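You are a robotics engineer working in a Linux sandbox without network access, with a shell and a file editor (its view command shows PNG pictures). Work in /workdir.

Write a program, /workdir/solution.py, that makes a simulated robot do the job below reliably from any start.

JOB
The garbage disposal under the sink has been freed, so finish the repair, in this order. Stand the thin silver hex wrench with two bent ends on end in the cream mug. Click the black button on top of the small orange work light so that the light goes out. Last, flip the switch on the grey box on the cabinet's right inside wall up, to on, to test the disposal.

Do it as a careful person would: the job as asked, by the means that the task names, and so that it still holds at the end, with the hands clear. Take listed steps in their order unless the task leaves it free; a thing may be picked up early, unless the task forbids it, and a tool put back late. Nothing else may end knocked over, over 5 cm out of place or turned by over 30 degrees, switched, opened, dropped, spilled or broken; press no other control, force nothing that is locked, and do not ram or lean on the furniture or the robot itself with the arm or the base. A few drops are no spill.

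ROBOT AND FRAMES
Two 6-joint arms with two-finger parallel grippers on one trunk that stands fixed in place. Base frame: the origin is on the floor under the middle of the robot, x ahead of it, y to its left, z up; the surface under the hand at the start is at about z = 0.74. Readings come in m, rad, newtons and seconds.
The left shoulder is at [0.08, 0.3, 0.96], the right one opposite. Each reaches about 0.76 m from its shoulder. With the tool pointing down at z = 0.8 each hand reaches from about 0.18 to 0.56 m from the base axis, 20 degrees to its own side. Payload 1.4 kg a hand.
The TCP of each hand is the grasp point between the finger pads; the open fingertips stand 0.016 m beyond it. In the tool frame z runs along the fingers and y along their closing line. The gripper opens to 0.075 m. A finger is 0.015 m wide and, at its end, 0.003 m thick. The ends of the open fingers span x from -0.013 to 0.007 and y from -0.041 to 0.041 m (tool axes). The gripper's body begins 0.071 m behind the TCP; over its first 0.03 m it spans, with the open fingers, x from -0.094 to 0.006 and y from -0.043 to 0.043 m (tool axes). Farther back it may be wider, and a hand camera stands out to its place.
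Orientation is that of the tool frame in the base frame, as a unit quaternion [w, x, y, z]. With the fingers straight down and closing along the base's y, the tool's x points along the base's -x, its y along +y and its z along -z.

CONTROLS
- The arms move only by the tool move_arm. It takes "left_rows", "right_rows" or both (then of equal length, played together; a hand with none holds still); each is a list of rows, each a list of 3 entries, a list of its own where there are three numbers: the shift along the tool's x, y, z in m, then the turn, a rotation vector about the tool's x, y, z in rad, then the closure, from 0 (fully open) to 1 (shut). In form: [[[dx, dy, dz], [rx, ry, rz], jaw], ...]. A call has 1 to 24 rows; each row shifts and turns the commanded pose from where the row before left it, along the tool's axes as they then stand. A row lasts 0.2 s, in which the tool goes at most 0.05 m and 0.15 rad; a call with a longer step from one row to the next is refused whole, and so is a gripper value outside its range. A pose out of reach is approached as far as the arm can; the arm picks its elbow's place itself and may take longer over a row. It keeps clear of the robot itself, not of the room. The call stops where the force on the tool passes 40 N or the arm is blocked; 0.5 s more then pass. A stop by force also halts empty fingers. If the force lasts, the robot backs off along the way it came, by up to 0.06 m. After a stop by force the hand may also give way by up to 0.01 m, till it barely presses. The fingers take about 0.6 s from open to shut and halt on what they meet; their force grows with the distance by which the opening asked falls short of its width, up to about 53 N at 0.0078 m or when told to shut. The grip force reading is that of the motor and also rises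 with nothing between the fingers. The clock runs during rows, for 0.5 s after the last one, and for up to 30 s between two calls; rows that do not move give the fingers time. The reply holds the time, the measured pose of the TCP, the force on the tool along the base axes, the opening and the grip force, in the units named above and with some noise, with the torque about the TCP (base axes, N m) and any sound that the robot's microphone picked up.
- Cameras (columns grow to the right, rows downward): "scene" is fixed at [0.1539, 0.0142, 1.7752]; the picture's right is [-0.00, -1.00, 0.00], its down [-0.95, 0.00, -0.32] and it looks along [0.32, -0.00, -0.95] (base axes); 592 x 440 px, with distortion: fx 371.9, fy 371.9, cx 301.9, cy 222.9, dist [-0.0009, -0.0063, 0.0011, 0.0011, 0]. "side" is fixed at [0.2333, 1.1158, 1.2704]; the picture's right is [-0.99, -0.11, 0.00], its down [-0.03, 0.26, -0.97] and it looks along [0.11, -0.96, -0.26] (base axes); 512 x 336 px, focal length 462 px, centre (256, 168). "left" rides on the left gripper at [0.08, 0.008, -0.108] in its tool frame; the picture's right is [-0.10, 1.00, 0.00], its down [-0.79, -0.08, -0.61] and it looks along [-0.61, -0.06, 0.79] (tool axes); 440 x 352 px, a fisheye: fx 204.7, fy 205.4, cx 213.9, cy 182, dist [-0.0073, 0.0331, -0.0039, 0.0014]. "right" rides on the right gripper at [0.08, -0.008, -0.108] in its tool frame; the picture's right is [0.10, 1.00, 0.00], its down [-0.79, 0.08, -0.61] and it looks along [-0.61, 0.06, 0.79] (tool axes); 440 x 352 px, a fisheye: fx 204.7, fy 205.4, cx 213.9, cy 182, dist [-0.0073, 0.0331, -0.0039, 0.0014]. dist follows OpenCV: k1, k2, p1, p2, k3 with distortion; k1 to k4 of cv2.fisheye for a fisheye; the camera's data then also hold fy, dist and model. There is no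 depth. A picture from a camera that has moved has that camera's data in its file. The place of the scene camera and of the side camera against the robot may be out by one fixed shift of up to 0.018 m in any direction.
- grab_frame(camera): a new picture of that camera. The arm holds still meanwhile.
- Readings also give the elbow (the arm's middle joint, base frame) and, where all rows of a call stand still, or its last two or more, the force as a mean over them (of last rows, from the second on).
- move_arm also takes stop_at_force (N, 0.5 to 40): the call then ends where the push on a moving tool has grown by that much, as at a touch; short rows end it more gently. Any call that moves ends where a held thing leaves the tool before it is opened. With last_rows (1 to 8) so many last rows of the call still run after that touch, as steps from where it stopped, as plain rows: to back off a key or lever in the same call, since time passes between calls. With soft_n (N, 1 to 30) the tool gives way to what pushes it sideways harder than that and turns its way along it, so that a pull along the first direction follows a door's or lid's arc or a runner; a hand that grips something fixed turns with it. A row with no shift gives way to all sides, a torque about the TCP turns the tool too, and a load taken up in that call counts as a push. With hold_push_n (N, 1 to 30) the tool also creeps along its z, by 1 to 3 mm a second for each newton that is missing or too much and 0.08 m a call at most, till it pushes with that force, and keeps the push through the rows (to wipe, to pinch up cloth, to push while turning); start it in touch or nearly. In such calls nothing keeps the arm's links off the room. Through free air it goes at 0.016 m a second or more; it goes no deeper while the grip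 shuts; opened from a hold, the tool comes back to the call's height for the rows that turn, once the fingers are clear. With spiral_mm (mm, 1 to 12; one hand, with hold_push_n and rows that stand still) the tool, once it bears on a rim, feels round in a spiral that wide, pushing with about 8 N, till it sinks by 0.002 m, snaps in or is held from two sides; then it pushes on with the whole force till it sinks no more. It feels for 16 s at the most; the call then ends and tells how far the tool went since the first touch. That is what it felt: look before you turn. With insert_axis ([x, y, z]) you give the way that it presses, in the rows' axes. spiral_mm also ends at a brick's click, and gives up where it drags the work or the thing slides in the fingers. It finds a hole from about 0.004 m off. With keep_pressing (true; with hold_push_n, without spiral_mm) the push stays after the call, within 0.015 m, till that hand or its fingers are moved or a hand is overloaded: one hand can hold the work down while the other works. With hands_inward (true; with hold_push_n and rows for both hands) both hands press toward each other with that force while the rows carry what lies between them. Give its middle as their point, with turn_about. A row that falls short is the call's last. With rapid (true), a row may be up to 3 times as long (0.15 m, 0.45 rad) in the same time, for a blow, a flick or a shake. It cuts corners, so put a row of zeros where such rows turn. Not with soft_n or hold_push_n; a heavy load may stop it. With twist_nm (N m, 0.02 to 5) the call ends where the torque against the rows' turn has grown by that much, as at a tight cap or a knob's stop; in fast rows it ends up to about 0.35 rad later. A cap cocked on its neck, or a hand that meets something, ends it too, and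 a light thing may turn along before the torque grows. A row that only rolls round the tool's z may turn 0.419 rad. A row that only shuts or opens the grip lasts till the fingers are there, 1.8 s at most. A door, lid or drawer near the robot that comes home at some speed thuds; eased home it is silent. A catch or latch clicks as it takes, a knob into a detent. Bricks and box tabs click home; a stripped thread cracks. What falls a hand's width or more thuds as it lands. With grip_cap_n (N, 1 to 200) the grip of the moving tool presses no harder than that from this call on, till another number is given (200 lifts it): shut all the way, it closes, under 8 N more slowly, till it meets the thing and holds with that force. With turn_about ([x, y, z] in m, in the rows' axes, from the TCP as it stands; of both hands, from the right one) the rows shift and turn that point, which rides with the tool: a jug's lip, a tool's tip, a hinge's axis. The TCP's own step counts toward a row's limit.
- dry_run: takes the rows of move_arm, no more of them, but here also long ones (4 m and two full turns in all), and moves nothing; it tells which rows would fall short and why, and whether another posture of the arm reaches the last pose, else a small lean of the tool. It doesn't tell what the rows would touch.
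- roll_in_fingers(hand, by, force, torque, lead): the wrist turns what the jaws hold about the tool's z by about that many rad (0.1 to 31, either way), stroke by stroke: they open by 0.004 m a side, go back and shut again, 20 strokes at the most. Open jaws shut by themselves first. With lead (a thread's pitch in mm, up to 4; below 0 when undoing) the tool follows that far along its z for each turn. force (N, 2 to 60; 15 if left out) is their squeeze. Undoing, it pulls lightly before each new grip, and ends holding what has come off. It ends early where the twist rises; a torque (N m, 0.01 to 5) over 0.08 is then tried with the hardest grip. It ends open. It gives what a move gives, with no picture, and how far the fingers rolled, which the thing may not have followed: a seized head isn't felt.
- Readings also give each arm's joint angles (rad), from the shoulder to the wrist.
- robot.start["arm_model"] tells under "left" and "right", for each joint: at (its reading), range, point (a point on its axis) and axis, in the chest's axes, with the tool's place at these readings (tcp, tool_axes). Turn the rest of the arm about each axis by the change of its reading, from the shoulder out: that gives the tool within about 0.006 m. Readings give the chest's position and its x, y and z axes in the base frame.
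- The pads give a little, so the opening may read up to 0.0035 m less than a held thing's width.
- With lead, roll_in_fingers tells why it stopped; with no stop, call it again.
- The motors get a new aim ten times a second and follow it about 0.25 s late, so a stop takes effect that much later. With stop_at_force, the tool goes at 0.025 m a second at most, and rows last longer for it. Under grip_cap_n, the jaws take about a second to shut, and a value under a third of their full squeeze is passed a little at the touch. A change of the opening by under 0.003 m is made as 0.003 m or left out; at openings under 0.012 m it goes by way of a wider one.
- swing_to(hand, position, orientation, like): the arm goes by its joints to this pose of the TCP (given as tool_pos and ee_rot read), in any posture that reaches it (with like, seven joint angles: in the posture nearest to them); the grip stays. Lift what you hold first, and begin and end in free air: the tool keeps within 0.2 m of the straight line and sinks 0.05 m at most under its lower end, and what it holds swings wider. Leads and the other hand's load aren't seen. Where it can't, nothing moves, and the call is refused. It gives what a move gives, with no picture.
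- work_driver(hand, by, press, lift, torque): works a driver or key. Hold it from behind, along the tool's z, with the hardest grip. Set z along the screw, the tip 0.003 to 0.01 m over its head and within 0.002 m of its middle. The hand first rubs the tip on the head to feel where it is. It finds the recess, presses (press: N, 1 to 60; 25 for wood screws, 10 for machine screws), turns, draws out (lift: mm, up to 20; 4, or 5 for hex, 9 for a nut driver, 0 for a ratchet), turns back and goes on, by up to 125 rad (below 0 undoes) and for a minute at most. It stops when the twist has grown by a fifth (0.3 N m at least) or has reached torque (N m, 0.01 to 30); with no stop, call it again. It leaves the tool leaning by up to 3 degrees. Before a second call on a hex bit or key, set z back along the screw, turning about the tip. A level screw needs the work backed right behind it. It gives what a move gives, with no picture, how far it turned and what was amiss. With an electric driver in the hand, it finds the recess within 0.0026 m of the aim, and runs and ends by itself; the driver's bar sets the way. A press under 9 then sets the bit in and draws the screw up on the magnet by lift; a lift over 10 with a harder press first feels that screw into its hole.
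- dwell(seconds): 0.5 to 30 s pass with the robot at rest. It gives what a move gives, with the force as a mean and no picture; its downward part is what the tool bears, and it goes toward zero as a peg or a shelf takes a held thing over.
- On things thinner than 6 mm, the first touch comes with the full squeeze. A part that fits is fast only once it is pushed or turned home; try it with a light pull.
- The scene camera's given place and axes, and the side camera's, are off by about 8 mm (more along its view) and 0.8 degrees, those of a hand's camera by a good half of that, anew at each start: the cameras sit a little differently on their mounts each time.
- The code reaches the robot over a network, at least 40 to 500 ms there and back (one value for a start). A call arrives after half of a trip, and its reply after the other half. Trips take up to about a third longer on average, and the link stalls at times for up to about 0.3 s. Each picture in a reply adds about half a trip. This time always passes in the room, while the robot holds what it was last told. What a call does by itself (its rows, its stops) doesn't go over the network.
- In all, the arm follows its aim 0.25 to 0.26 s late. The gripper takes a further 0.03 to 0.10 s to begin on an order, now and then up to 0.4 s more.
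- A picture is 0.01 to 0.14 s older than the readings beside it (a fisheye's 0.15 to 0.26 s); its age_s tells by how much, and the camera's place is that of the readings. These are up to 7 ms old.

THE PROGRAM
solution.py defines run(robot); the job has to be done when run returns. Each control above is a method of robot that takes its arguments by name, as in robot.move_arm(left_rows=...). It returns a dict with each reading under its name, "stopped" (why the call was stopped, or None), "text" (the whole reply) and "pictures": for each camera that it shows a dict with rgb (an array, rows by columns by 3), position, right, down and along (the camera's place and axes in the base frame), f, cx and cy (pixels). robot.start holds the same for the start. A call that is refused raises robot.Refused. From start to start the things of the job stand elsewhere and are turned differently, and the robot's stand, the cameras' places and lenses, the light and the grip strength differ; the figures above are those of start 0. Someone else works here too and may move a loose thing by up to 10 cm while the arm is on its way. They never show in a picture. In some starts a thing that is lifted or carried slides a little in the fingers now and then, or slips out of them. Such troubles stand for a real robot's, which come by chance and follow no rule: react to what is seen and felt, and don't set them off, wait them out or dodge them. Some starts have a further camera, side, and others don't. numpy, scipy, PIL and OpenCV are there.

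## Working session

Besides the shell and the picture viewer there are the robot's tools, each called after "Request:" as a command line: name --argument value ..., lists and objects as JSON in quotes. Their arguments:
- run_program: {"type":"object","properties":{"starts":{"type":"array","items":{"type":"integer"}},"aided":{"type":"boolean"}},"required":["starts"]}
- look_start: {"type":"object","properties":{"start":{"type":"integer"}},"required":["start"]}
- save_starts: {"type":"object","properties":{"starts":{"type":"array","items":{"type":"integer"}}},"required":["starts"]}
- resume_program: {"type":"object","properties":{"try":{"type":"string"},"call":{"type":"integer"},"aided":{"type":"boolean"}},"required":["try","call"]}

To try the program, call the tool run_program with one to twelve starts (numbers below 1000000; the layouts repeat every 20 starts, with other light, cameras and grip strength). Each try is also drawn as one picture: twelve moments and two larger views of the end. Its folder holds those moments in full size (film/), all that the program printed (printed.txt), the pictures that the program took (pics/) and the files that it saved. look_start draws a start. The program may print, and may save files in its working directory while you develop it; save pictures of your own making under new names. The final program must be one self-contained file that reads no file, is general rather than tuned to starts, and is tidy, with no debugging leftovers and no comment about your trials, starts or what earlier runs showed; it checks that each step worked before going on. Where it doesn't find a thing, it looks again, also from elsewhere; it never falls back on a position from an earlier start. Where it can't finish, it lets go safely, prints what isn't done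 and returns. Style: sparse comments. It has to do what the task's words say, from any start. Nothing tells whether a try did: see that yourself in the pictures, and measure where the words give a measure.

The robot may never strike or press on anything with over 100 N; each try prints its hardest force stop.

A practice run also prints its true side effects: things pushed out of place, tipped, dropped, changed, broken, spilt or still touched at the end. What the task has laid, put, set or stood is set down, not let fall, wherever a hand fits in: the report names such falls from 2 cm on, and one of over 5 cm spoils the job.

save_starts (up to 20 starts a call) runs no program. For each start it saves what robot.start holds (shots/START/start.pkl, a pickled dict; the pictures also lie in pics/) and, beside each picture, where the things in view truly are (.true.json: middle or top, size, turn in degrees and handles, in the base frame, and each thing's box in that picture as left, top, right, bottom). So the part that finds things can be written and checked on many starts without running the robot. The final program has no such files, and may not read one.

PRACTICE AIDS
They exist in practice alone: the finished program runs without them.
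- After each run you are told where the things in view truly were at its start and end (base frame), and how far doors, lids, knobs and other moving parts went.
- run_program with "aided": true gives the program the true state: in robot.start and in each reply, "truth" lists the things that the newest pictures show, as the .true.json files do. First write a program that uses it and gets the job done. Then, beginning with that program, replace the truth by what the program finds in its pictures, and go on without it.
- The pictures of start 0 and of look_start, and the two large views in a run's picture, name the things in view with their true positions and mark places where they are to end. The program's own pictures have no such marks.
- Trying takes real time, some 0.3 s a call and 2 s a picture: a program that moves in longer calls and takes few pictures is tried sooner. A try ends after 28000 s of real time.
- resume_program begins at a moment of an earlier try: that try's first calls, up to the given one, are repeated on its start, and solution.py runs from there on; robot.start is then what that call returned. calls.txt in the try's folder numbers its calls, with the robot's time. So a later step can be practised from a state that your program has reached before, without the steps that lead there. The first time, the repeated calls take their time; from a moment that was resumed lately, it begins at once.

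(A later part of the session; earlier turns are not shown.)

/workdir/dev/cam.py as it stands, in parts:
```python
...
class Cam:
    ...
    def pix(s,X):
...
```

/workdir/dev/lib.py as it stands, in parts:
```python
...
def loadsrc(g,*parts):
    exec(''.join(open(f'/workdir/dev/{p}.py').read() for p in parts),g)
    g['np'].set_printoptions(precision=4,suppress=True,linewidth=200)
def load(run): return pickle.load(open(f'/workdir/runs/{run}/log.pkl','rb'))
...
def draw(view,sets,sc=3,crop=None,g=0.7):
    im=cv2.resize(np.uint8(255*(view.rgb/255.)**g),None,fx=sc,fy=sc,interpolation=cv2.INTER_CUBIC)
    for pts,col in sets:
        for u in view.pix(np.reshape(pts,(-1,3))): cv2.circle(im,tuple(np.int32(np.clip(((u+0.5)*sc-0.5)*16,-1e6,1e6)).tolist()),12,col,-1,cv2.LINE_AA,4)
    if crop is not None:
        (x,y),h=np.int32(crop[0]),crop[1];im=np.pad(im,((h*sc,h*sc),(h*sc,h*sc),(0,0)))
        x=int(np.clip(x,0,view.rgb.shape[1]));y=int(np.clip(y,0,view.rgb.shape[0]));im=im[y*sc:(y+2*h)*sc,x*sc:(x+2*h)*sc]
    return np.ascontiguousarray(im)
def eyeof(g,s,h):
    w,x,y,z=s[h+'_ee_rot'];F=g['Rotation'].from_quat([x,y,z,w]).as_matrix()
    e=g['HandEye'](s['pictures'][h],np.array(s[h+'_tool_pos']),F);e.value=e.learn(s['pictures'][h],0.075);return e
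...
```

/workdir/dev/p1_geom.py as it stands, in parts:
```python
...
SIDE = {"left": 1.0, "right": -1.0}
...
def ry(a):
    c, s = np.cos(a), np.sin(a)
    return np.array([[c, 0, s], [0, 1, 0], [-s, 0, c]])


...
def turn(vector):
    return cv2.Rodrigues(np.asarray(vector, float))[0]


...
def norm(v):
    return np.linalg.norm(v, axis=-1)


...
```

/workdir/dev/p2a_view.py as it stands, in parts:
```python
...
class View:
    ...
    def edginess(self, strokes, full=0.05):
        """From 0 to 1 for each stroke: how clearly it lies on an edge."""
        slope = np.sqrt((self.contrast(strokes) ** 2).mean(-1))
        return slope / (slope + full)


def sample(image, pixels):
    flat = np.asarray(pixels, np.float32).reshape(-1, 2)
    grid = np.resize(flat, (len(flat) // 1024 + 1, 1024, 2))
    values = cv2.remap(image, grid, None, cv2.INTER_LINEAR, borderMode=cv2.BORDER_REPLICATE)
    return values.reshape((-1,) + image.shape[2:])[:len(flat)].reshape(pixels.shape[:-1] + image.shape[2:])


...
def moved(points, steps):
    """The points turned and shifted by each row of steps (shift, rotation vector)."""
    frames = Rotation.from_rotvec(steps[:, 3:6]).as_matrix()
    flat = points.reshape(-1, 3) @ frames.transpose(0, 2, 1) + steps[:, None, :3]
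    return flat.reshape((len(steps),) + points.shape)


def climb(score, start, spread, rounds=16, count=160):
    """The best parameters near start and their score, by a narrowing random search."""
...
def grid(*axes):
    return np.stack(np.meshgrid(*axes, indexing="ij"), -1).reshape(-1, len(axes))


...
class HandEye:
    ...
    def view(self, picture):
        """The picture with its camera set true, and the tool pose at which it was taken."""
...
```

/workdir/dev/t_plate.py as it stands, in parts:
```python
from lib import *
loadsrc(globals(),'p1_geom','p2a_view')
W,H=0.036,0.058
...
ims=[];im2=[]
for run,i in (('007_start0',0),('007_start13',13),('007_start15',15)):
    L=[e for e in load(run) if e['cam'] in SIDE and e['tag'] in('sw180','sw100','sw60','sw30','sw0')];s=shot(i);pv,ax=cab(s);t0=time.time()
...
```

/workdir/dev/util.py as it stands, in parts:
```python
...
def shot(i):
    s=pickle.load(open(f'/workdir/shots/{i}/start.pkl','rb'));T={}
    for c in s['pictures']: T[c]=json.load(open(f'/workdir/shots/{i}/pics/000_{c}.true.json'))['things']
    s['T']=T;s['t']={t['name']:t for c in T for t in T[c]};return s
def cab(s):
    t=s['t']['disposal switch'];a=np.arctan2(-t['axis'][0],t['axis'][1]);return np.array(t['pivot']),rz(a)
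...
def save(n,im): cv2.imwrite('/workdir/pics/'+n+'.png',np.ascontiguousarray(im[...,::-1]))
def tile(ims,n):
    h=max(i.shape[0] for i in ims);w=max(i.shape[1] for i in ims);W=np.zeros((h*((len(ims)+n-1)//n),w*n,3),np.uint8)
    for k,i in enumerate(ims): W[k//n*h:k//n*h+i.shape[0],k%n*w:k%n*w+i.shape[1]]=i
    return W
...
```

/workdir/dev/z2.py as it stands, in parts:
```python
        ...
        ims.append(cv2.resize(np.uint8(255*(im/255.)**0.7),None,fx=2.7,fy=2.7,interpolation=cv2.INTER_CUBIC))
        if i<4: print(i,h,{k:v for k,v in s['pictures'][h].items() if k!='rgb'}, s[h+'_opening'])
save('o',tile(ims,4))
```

View /workdir/pics/o.png

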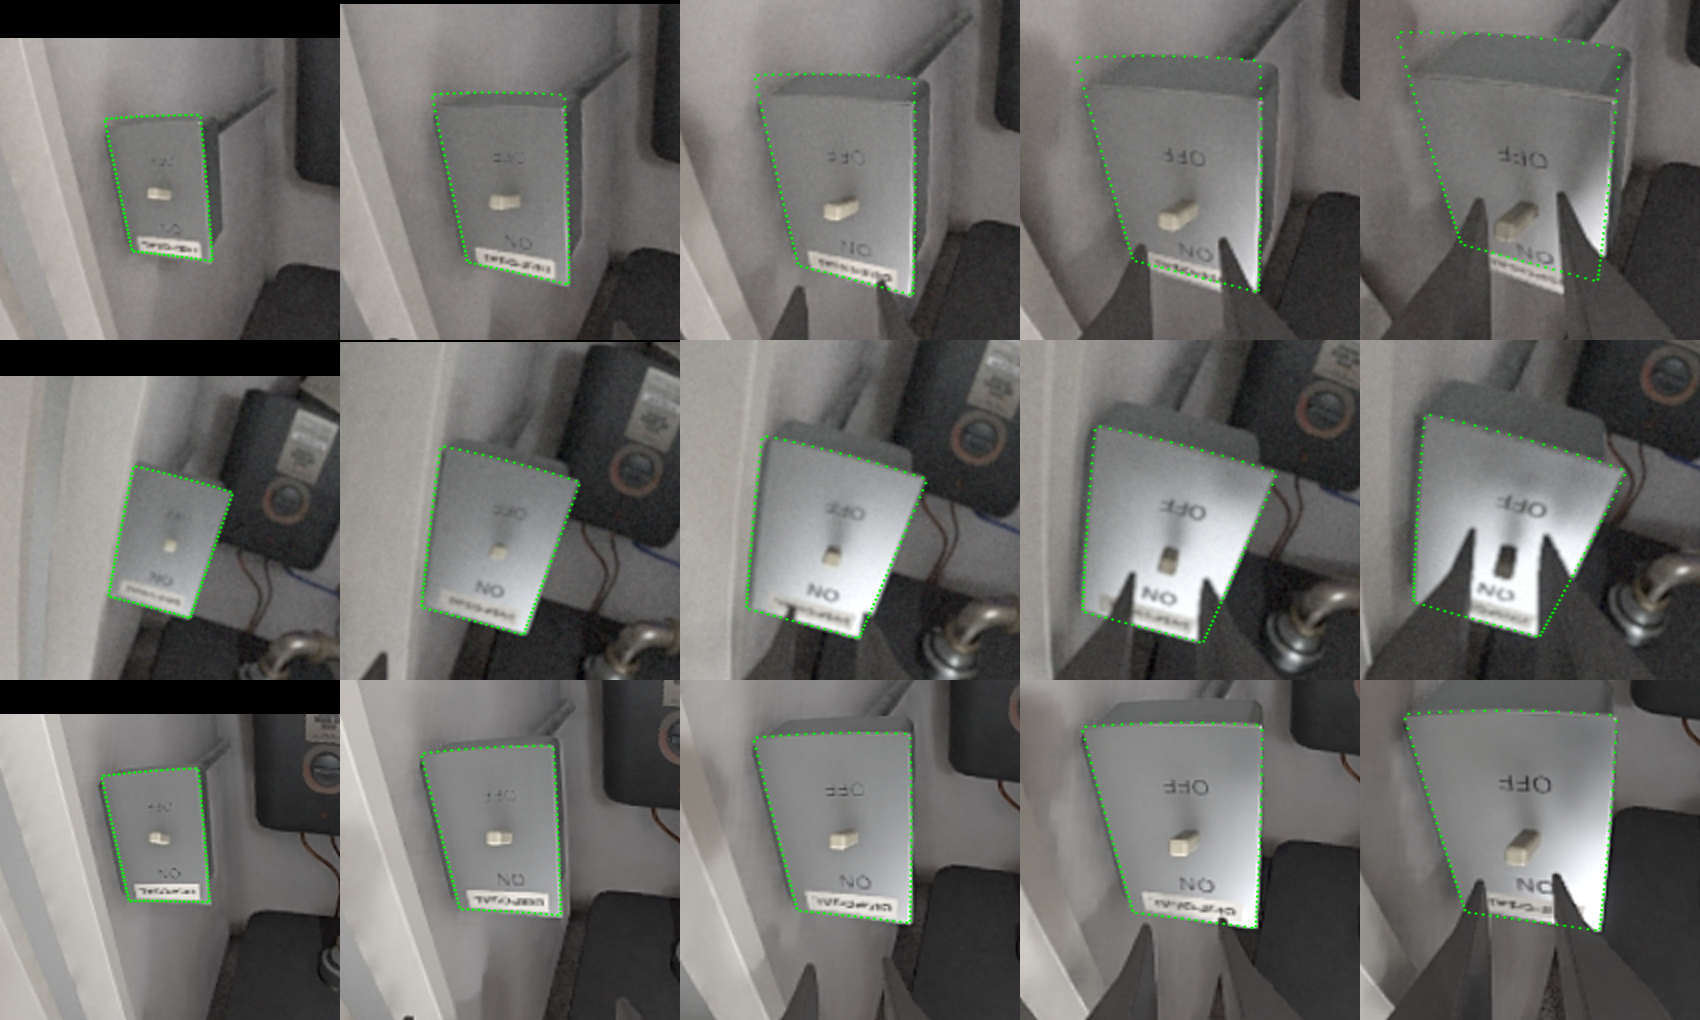

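View /workdir/pics/o2.png

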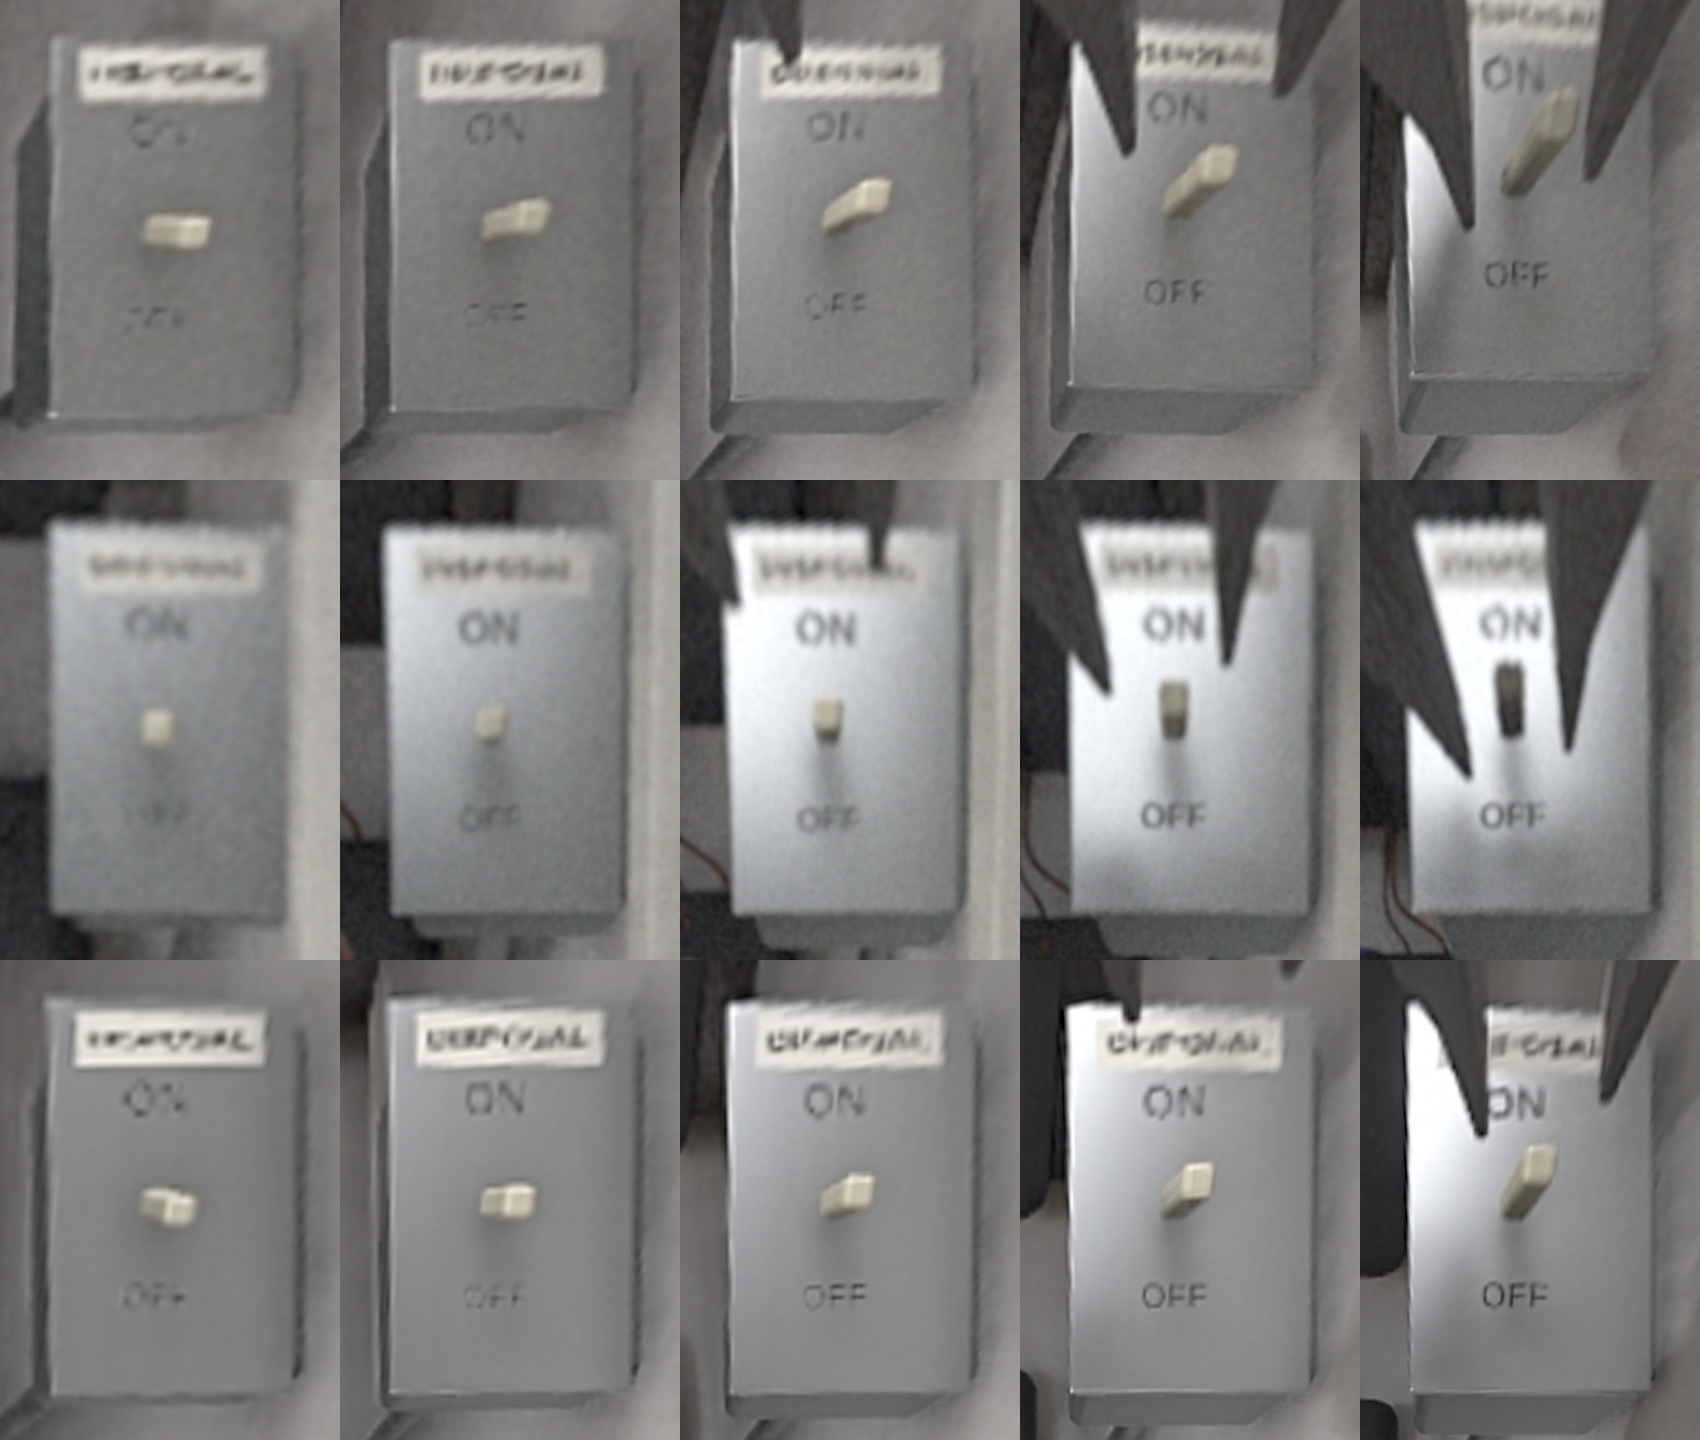

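```bash
cd /workdir/dev; cat > t_plate2.py <<'E'
from lib import *
loadsrc(globals(),'p1_geom','p2a_view')
def box_edges(low,high,eye):
    """edges (a,b) of a box with a face seen from eye"""
    out=[];ends=np.array([low,high],float)
    for ax in range(3):
        b,c=(ax+1)%3,(ax+2)%3
        for i,j in itertools.product((0,1),(0,1)):
            seen=[(eye[k]-ends[n,k])*(2*n-1)>0 for k,n in((b,i),(c,j))]
            if any(seen):
                e=ends.copy();e[:,b]=ends[i,b];e[:,c]=ends[j,c];out.append((e,all(seen)))
    return out
names='W H bw bh D lw l0 l1 d L w t'.split()
g0=np.array([0.036,0.058,0.034,0.054,0.05,0.028,0.040,0.056,0.004,0.028,0.004,0.003])
def cut(e,n): return np.linspace(e[0],e[1],6*n+1)[1::2].reshape(-1,3,3)
def model(g,eye,ang=-25):
    W,H,bw,bh,D,lw,l0,l1,d,L,w,t=g
    P=np.array([[0,-W,H],[0,-W,-H],[0,W,-H],[0,W,H],[0,-W,H]]);o=[cut(P[k:k+2],n) for k,n in enumerate((8,6,8,4))]
    P=np.array([[0,-lw,l1],[0,-lw,l0],[0,lw,l0],[0,lw,l1]]);o+=[cut(P[k:k+2],n) for k,n in enumerate((2,5,2))]
    o+=[cut(np.array([[D,-0.01,-bh],[D,bw-0.006,-bh]]),4),cut(np.array([[D,bw,-bh+0.006],[D,bw,0.02]]),4)]
    R=ry(np.radians(ang));c=np.array([d,0,0])
    for e,both in box_edges([-L,-w,-t],[-0.006,w,t],(eye-c)@R) if False else lever(L,w,t,(eye-c)@R): o.append(cut(e@R.T+c,2))
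    return np.concatenate(o)
def lever(L,w,t,eye):
    E=box_edges([-L,-w,-t],[-0.006,w,t],eye)
    return [(e,b) for e,b in E if not b and e[:,0].min()<-0.007]
D=[]
for run,i in (('007_start0',0),('007_start13',13),('007_start15',15),('005_start0',0)):
    L=[e for e in load(run) if e['cam'] in SIDE and e['tag'] in('sw180','sw110','sw100','sw60','sw30','sw35')];s=shot(i);pv,ax=cab(s)
    eye=eyeof(globals(),s,L[0]['cam'])
    for e in L:
        v=eye.view(e['pic']);v.p=(v.p-pv)@ax;v.frame=ax.T@v.frame;D.append([v,None,run+e['tag']])
g=g0.copy()
def seen(v,x): return (v.p-x[:3])@turn(x[3:])
for it in range(4):
    for d in D:
        v,x,_=d;M=model(g,v.p if x is None else seen(v,x))
        sc=lambda X:v.edginess(moved(M,X)).mean(1)-0.002*((X[:,3:]/0.05)**2).sum(1)
        if x is None:
            G=grid(*[np.arange(-.03,.031,.003)]*3,[-0.08,0,0.08],[0],[0]);c=[G[k] for k in np.argsort(-sc(G))[:4]]
        else: c=[x]
        d[1],val=max((climb(sc,x,[.002]*3+[.03]*3,25,200) for x in c),key=lambda r:r[1])
        if it==3: print(d[2],d[1],round(val,3))
    def sc(gs):
        out=np.zeros(len(gs))
        for v,x,_ in D:
            Ms=[model(a,seen(v,x)) for a in gs];n=len(Ms[0]);Ms=np.array([m if len(m)==n else Ms[0]*0 for m in Ms]);out+=v.edginess(moved(Ms,x[None])[0]).mean(1)
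        return out/len(D)
    g,b=climb(sc,g,[0.0005,1e-6,0.002,0.002,0.003,0.001,0.001,0.001,0.002,0.002,0.0005,0.0005],10,64);print(b,dict(zip(names,g.round(4).tolist())),flush=True)
save('o',tile([draw(v,[(moved(model(g,seen(v,x)),x[None]),(0,255,0))],3,(v.pix(x[:3]),70)) for v,x,_ in D],4))
E
time python t_plate2.py
```

```text
0.6493310447212473 {'W': 0.036, 'H': 0.058, 'bw': 0.0339, 'bh': 0.0533, 'D': 0.0506, 'lw': 0.0272, 'l0': 0.0399, 'l1': 0.055, 'd': 0.0032, 'L': 0.025, 'w': 0.003, 't': 0.0036}
0.6598662709189624 {'W': 0.0361, 'H': 0.058, 'bw': 0.0338, 'bh': 0.0526, 'D': 0.0508, 'lw': 0.0272, 'l0': 0.0399, 'l1': 0.0552, 'd': 0.0026, 'L': 0.0236, 'w': 0.0028, 't': 0.0038}
0.6631909431185806 {'W': 0.0362, 'H': 0.058, 'bw': 0.0336, 'bh': 0.0522, 'D': 0.0507, 'lw': 0.0274, 'l0': 0.0398, 'l1': 0.0555, 'd': 0.002, 'L': 0.0216, 'w': 0.0028, 't': 0.004}
007_start0sw180 [ 0.0119 -0.0168  0.0254 -0.0128 -0.0213 -0.0594] 0.69
007_start0sw100 [ 0.0057 -0.0073  0.0232 -0.0135 -0.0253 -0.0486] 0.679
007_start0sw60 [ 0.0022 -0.0066  0.0224 -0.0046 -0.0128 -0.046 ] 0.658
007_start0sw30 [-0.0048 -0.0019  0.0164  0.0258  0.0184 -0.0645] 0.596
007_start13sw180 [ 0.0001 -0.0007  0.0315  0.1061 -0.0388  0.1179] 0.606
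007_start13sw100 [-0.0049 -0.0098  0.0269  0.0931 -0.0357  0.0317] 0.565
007_start13sw60 [-0.0004 -0.0095  0.0279  0.1026 -0.0679 -0.0828] 0.601
007_start13sw30 [ 0.0011 -0.0079  0.0299  0.06   -0.0798  0.0036] 0.59
007_start15sw180 [ 0.0262 -0.0177 -0.0006 -0.0019  0.0446 -0.0781] 0.72
007_start15sw100 [ 0.0191 -0.0131  0.0002 -0.      0.0383 -0.0672] 0.721
007_start15sw60 [ 0.0162 -0.009   0.0021 -0.0068  0.0384 -0.0951] 0.691
007_start15sw30 [ 0.0132 -0.0078  0.0031 -0.0041  0.0311 -0.0837] 0.657
005_start0sw180 [ 0.0106 -0.0128  0.0305 -0.0097 -0.0075 -0.0564] 0.711
005_start0sw110 [ 0.006  -0.0073  0.0259  0.0006 -0.0046 -0.0574] 0.708
005_start0sw60 [ 0.0007 -0.0056  0.024  -0.013  -0.016  -0.055 ] 0.674
005_start0sw35 [-0.0022 -0.0054  0.023  -0.0209 -0.0508 -0.0623] 0.657
0.6649748306852743 {'W': 0.0361, 'H': 0.058, 'bw': 0.0333, 'bh': 0.0518, 'D': 0.051, 'lw': 0.0275, 'l0': 0.0398, 'l1': 0.0557, 'd': 0.001, 'L': 0.0208, 'w': 0.0028, 't': 0.0037}
real	2m12.192s
user	1m14.342s
sys	0m59.834s
```

View /workdir/pics/o.png

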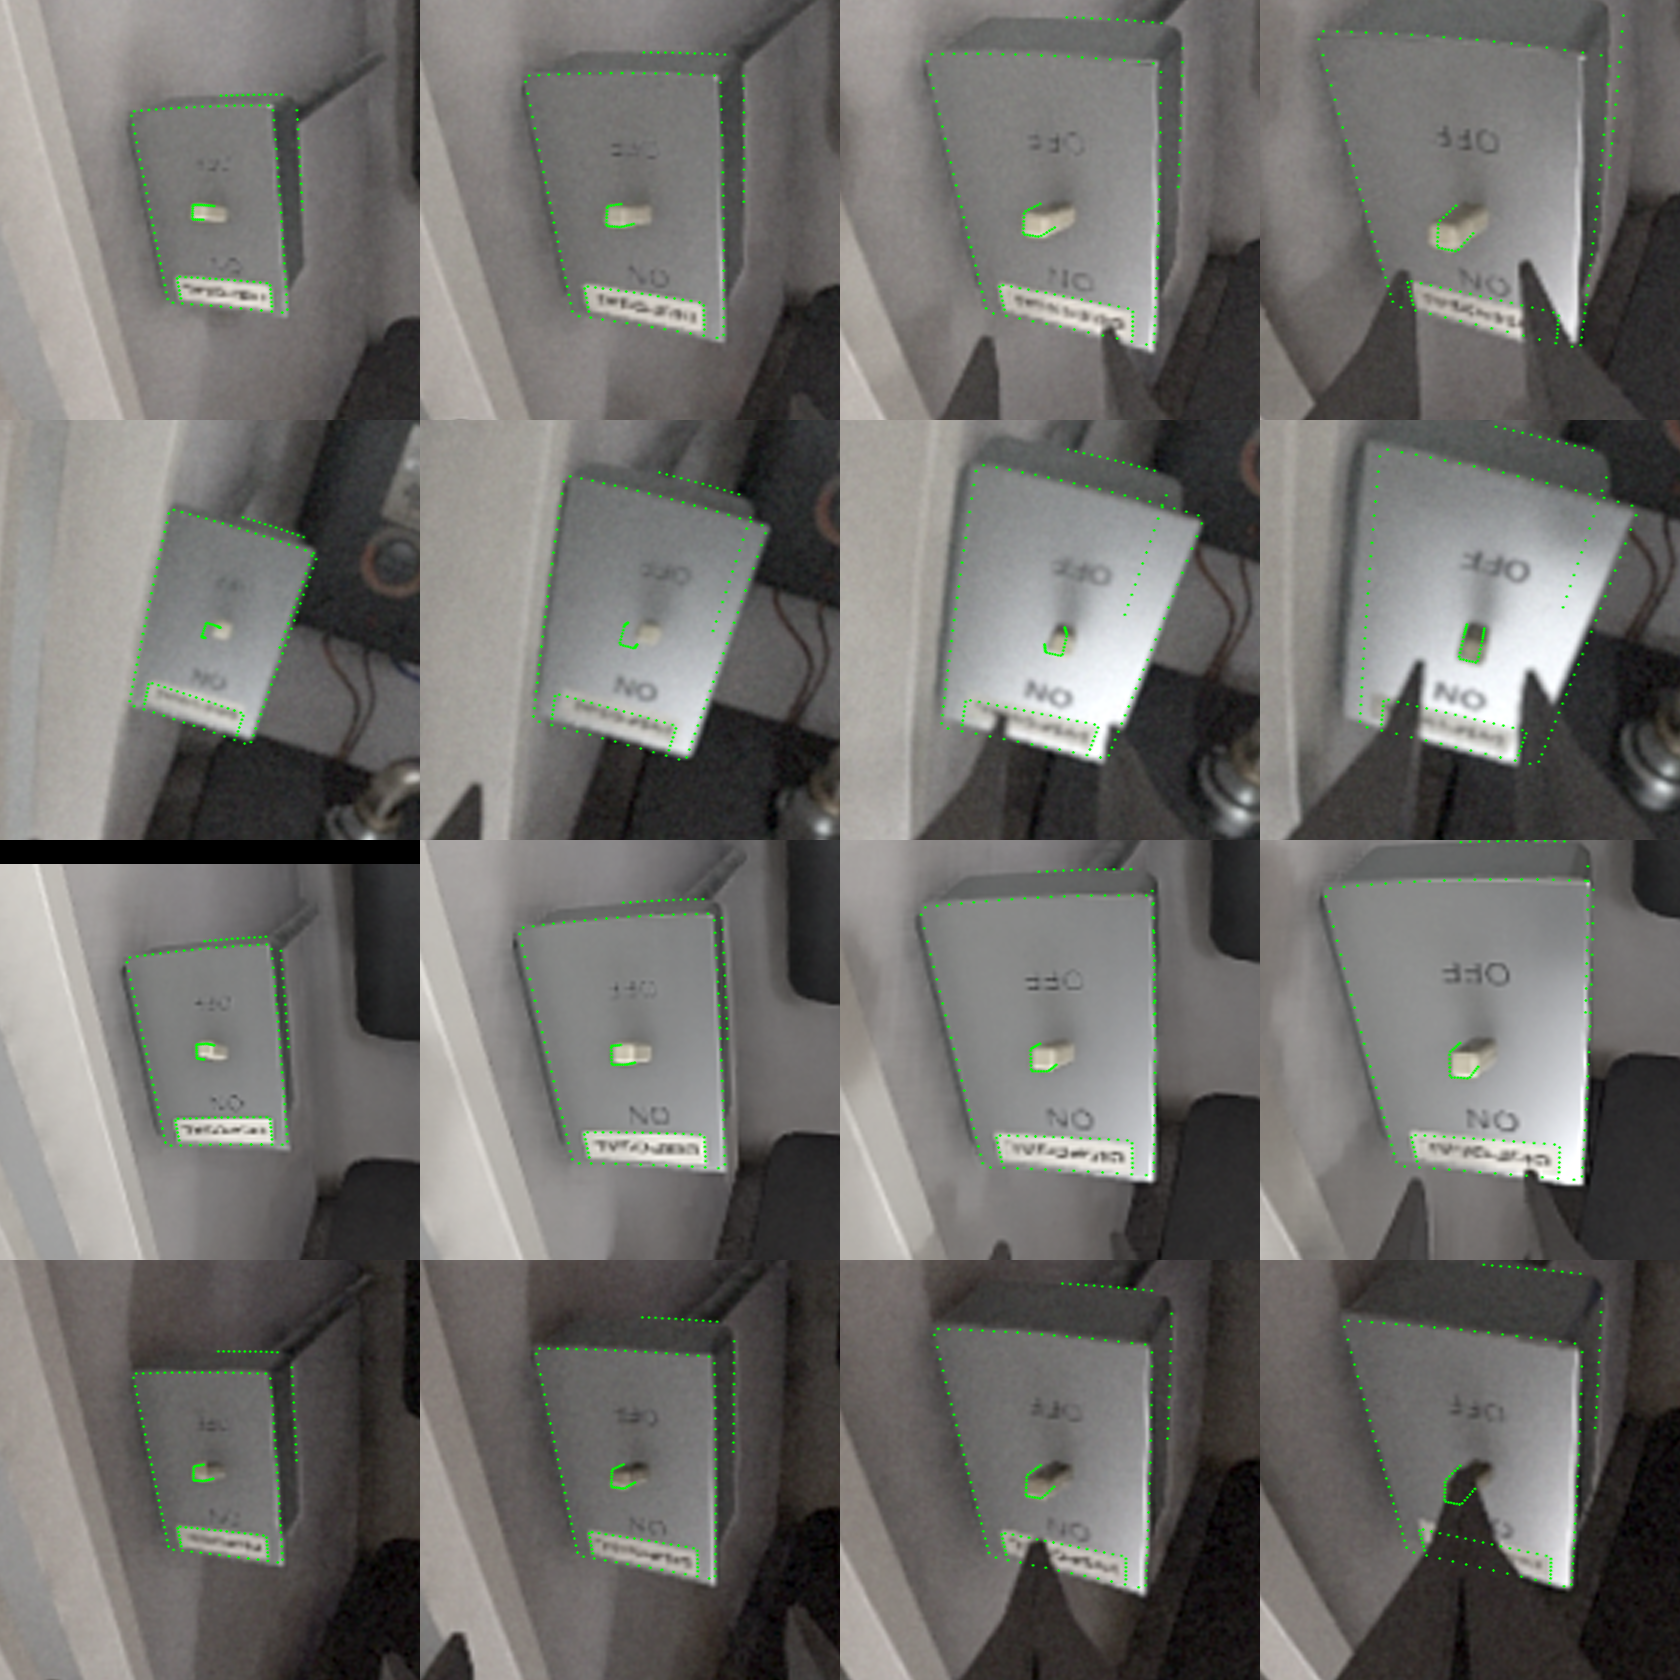

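```bash
cd /workdir/dev; export OMP_NUM_THREADS=1 OPENBLAS_NUM_THREADS=1; cat > t_plate3.py <<'E'
from lib import *
loadsrc(globals(),'p1_geom','p2a_view')
cv2.setNumThreads(1)
def handmask(eye,v,opening):
    m=np.zeros(v.rgb.shape[:2],np.uint8);p,F=v.tool
    for s in(1,-1):
        f=(FINGER.reshape(-1,3)+[0,opening/2,0])*[1,s,1];f=np.vstack([f,[[0.006,s*(opening/2+0.02),-0.09],[-0.04,s*opening/2,-0.09]]])
        cv2.fillPoly(m,[np.int32(v.pix(f@F.T+p))],1)
    return cv2.dilate(m,np.ones((7,7),np.uint8)).astype(np.float32)
names='W H bw bh D lw l0 l1 d L w t'.split()
g0=np.array([0.036,0.058,0.033,0.052,0.05,0.0275,0.040,0.0555,0.003,0.024,0.003,0.0038])
def cut(a,b,n): return np.linspace(a,b,6*n+1)[1::2].reshape(-1,3,3)
def model(g,ang=-25):
    W,H,bw,bh,D,lw,l0,l1,d,L,w,t=g
    P=np.array([[0,-W,H],[0,-W,-H],[0,W,-H],[0,W,H],[0,-W,H]]);o=[cut(P[k],P[k+1],n) for k,n in enumerate((8,6,8,4))]
    P=np.array([[0,-lw,l1],[0,-lw,l0],[0,lw,l0],[0,lw,l1]]);o+=[cut(P[k],P[k+1],n) for k,n in enumerate((2,5,2))]
    o+=[cut(np.array([D,-0.01,-bh]),np.array([D,bw-0.006,-bh]),4),cut(np.array([D,bw,-bh+0.006]),np.array([D,bw,0.02]),4)]
    R=ry(np.radians(ang));c=np.array([d,0,0])
    for sv,sz in itertools.product((-1,1),(-1,1)): o.append(cut(np.array([-L,sv*w,sz*t])@R.T+c,np.array([-d-0.004,sv*w,sz*t])@R.T+c,3))
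    for sv in(-1,1): o.append(cut(np.array([-L,sv*w,-t*.7])@R.T+c,np.array([-L,sv*w,t*.7])@R.T+c,1))
    for sz in(-1,1): o.append(cut(np.array([-L,-w*.7,sz*t])@R.T+c,np.array([-L,w*.7,sz*t])@R.T+c,1))
    return np.concatenate(o)
def visible(g,v,x,ang=-25):
    W,H,bw,bh,D,lw,l0,l1,d,L,w,t=g
    e=(v.p-x[:3])@turn(x[3:]);M=model(g,ang);mid=M[:,1]
    hit=e+(mid-e)*(e[0]/(e[0]-mid[:,0]))[:,None]
    ok=(mid[:,0]<0.01)|(abs(hit[:,1])>W+0.003)|(abs(hit[:,2])>H+0.003)
    el=(e-[d,0,0])@ry(np.radians(ang));end=el[0]<-L
    f=lambda s,k,h:s*el[k]>h
    lev=[f(sv,1,w)!=f(sz,2,t) for sv,sz in itertools.product((-1,1),(-1,1)) for _ in range(3)]+[f(s,1,w)!=end for s in(-1,1)]+[f(s,2,t)!=end for s in(-1,1)]
    ok[-16:]=lev
    return ok&(sample(v.hand,v.pix(moved(M,x[None])[0])).max(1)<0.1)
def search(v,M,reach):
    px=v.pix(M);al=px[:,-1]-px[:,0];n=np.c_[al[:,1],-al[:,0]]/(norm(al)[:,None]+1e-9);off=np.linspace(-reach,reach,25)
    at=px[:,None]+n[:,None,None]*off[None,:,None,None]
    dx,dy=(sample(s,at).mean(2) for s in v.slopes);c=dx*n[:,None,:1]+dy*n[:,None,1:]
    r=np.sqrt((c**2).mean(-1));ch=abs(c[...,0]+c[...,1]-2*c[...,2])
    r[-16:]=0.3*r[-16:]+ch[-16:]
    r=r*np.exp(-0.5*(off/reach)**2);k=r.argmax(1);s=r.max(1)
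    return px[:,1]+n*off[k][:,None],n,s/(s+0.05)*(k>0)*(k<24)
D=[]
for run,i in (('007_start0',0),('007_start13',13),('007_start15',15),('005_start0',0)):
    L=[e for e in load(run) if e['cam'] in SIDE and e['tag'] in('sw180','sw110','sw100','sw60','sw30','sw0') and not(run[2]=='5' and e['tag']=='sw0')];s=shot(i);pv,ax=cab(s)
    eye=eyeof(globals(),s,L[0]['cam'])
    for e in L:
        v=eye.view(e['pic']);v.hand=handmask(eye,v,e['last'][e['cam']+'_opening']);v.p=(v.p-pv)@ax;v.frame=ax.T@v.frame;D.append([v,None,run+e['tag']])
g=g0.copy();prev=None
for d in D:
    v=d[0];x=np.zeros(6) if d[2].endswith('180') else prev;M=model(g)[visible(g,v,x)]
    sc=lambda X:v.edginess(moved(M,X)).mean(1)-0.002*((X[:,3:]/0.05)**2).sum(1)
    if d[2].endswith('180'): G=grid(*[np.arange(-.03,.031,.003)]*3,[-0.08,0,0.08],[0],[0])
    else: G=x+grid(*[np.arange(-.012,.0121,.0015)]*3,[0],[0],[0])
    prev=d[1]=climb(sc,G[sc(G).argmax()],[.001]*3+[.015]*3)[0]
from scipy.sparse import lil_matrix
for it,reach in enumerate((3,3,2,2,1.5,1.5,1.5)):
    T=[]
    for v,x,_ in D:
        t,n,w=search(v,moved(model(g),x[None])[0],reach);T.append((t,n,w*visible(g,v,x)))
    def res(z):
        gg=z[:12];M=model(gg)[:,1];o=[(gg-g0)/np.array([.002,1e-5]+[.004]*10)*0.3]
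        for k,((v,_,_),(t,n,w)) in enumerate(zip(D,T)):
            x=z[12+6*k:18+6*k];o+=[w*((v.pix(M@turn(x[3:]).T+x[:3])-t)*n).sum(1),x[3:]/0.06*0.3]
        return np.concatenate(o)
    r=least_squares(res,np.concatenate([g]+[d[1] for d in D]),loss='cauchy',f_scale=0.3,x_scale=1e-3,max_nfev=12);g=r.x[:12]
    for k,d in enumerate(D): d[1]=r.x[12+6*k:18+6*k]
    print(r.cost,dict(zip(names,g.round(4).tolist())),flush=True)
for v,x,n in D: print(n,x)
save('o',tile([draw(v,[(moved(model(g)[visible(g,v,x)],x[None]),(0,255,0))],3,(v.pix(x[:3]),56)) for v,x,_ in D],5))
E
time python t_plate3.py
```

```text
21.866061176405537 {'W': 0.0365, 'H': 0.058, 'bw': 0.0324, 'bh': 0.0511, 'D': 0.0505, 'lw': 0.0279, 'l0': 0.0404, 'l1': 0.0554, 'd': -0.0009, 'L': 0.0191, 'w': 0.0023, 't': 0.0039}
19.837430495486025 {'W': 0.0375, 'H': 0.058, 'bw': 0.0318, 'bh': 0.0522, 'D': 0.0504, 'lw': 0.0285, 'l0': 0.0407, 'l1': 0.0555, 'd': -0.0032, 'L': 0.016, 'w': 0.0016, 't': 0.0041}
13.377185756517392 {'W': 0.0375, 'H': 0.058, 'bw': 0.0317, 'bh': 0.0524, 'D': 0.0502, 'lw': 0.0285, 'l0': 0.0407, 'l1': 0.0555, 'd': -0.0034, 'L': 0.0159, 'w': 0.0015, 't': 0.004}
13.157202631563433 {'W': 0.0375, 'H': 0.058, 'bw': 0.0317, 'bh': 0.0524, 'D': 0.0502, 'lw': 0.0285, 'l0': 0.0408, 'l1': 0.0555, 'd': -0.0036, 'L': 0.0159, 'w': 0.0015, 't': 0.004}
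10.094358753840165 {'W': 0.0375, 'H': 0.058, 'bw': 0.0316, 'bh': 0.0523, 'D': 0.0504, 'lw': 0.0285, 'l0': 0.0407, 'l1': 0.0555, 'd': -0.0034, 'L': 0.0161, 'w': 0.0014, 't': 0.004}
10.062479056428234 {'W': 0.0375, 'H': 0.058, 'bw': 0.0316, 'bh': 0.0524, 'D': 0.0505, 'lw': 0.0285, 'l0': 0.0407, 'l1': 0.0555, 'd': -0.0035, 'L': 0.0163, 'w': 0.0013, 't': 0.004}
10.253307429531324 {'W': 0.0375, 'H': 0.058, 'bw': 0.0316, 'bh': 0.0523, 'D': 0.0507, 'lw': 0.0285, 'l0': 0.0407, 'l1': 0.0555, 'd': -0.0034, 'L': 0.0165, 'w': 0.0013, 't': 0.004}
007_start0sw180 [ 0.0139 -0.0182  0.0251 -0.0264 -0.0522 -0.0073]
007_start0sw100 [ 0.0087 -0.0093  0.0238 -0.0238 -0.0379  0.0068]
007_start0sw60 [ 0.0035 -0.0078  0.0227 -0.0177 -0.0259  0.0104]
007_start0sw30 [ 0.0002 -0.0074  0.0213 -0.0217 -0.0373  0.0151]
007_start0sw0 [-0.001  -0.0075  0.0204 -0.019  -0.0475  0.0211]
007_start13sw180 [ 0.0142 -0.0012  0.0353  0.1054 -0.0512 -0.0402]
007_start13sw100 [-0.0021 -0.0093  0.0285  0.0931 -0.0616 -0.0292]
007_start13sw60 [-0.0061 -0.0118  0.0257  0.0952 -0.0568 -0.0312]
007_start13sw30 [-0.0012 -0.0119  0.0279  0.0767 -0.0764  0.0504]
007_start13sw0 [ 0.0001 -0.012   0.0275  0.0789 -0.0811  0.039 ]
007_start15sw180 [ 0.0288 -0.019  -0.0012 -0.0147 -0.0016 -0.013 ]
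007_start15sw100 [ 0.024  -0.0154  0.0013 -0.0138  0.0016 -0.0569]
007_start15sw60 [ 0.0177 -0.0102  0.0022 -0.0151  0.0239 -0.0169]
007_start15sw30 [ 0.0159 -0.0094  0.0038 -0.0152  0.0144 -0.0468]
007_start15sw0 [ 0.0138 -0.0082  0.0057 -0.0189  0.0029 -0.0641]
005_start0sw180 [ 0.013  -0.0142  0.0303 -0.0221 -0.0367 -0.0145]
005_start0sw110 [ 0.0075 -0.0086  0.0262 -0.0106 -0.0238  0.0032]
005_start0sw60 [ 0.0012 -0.0064  0.0241 -0.0252 -0.0357  0.0093]
real	0m48.363s
user	0m35.963s
sys	0m12.201s
```

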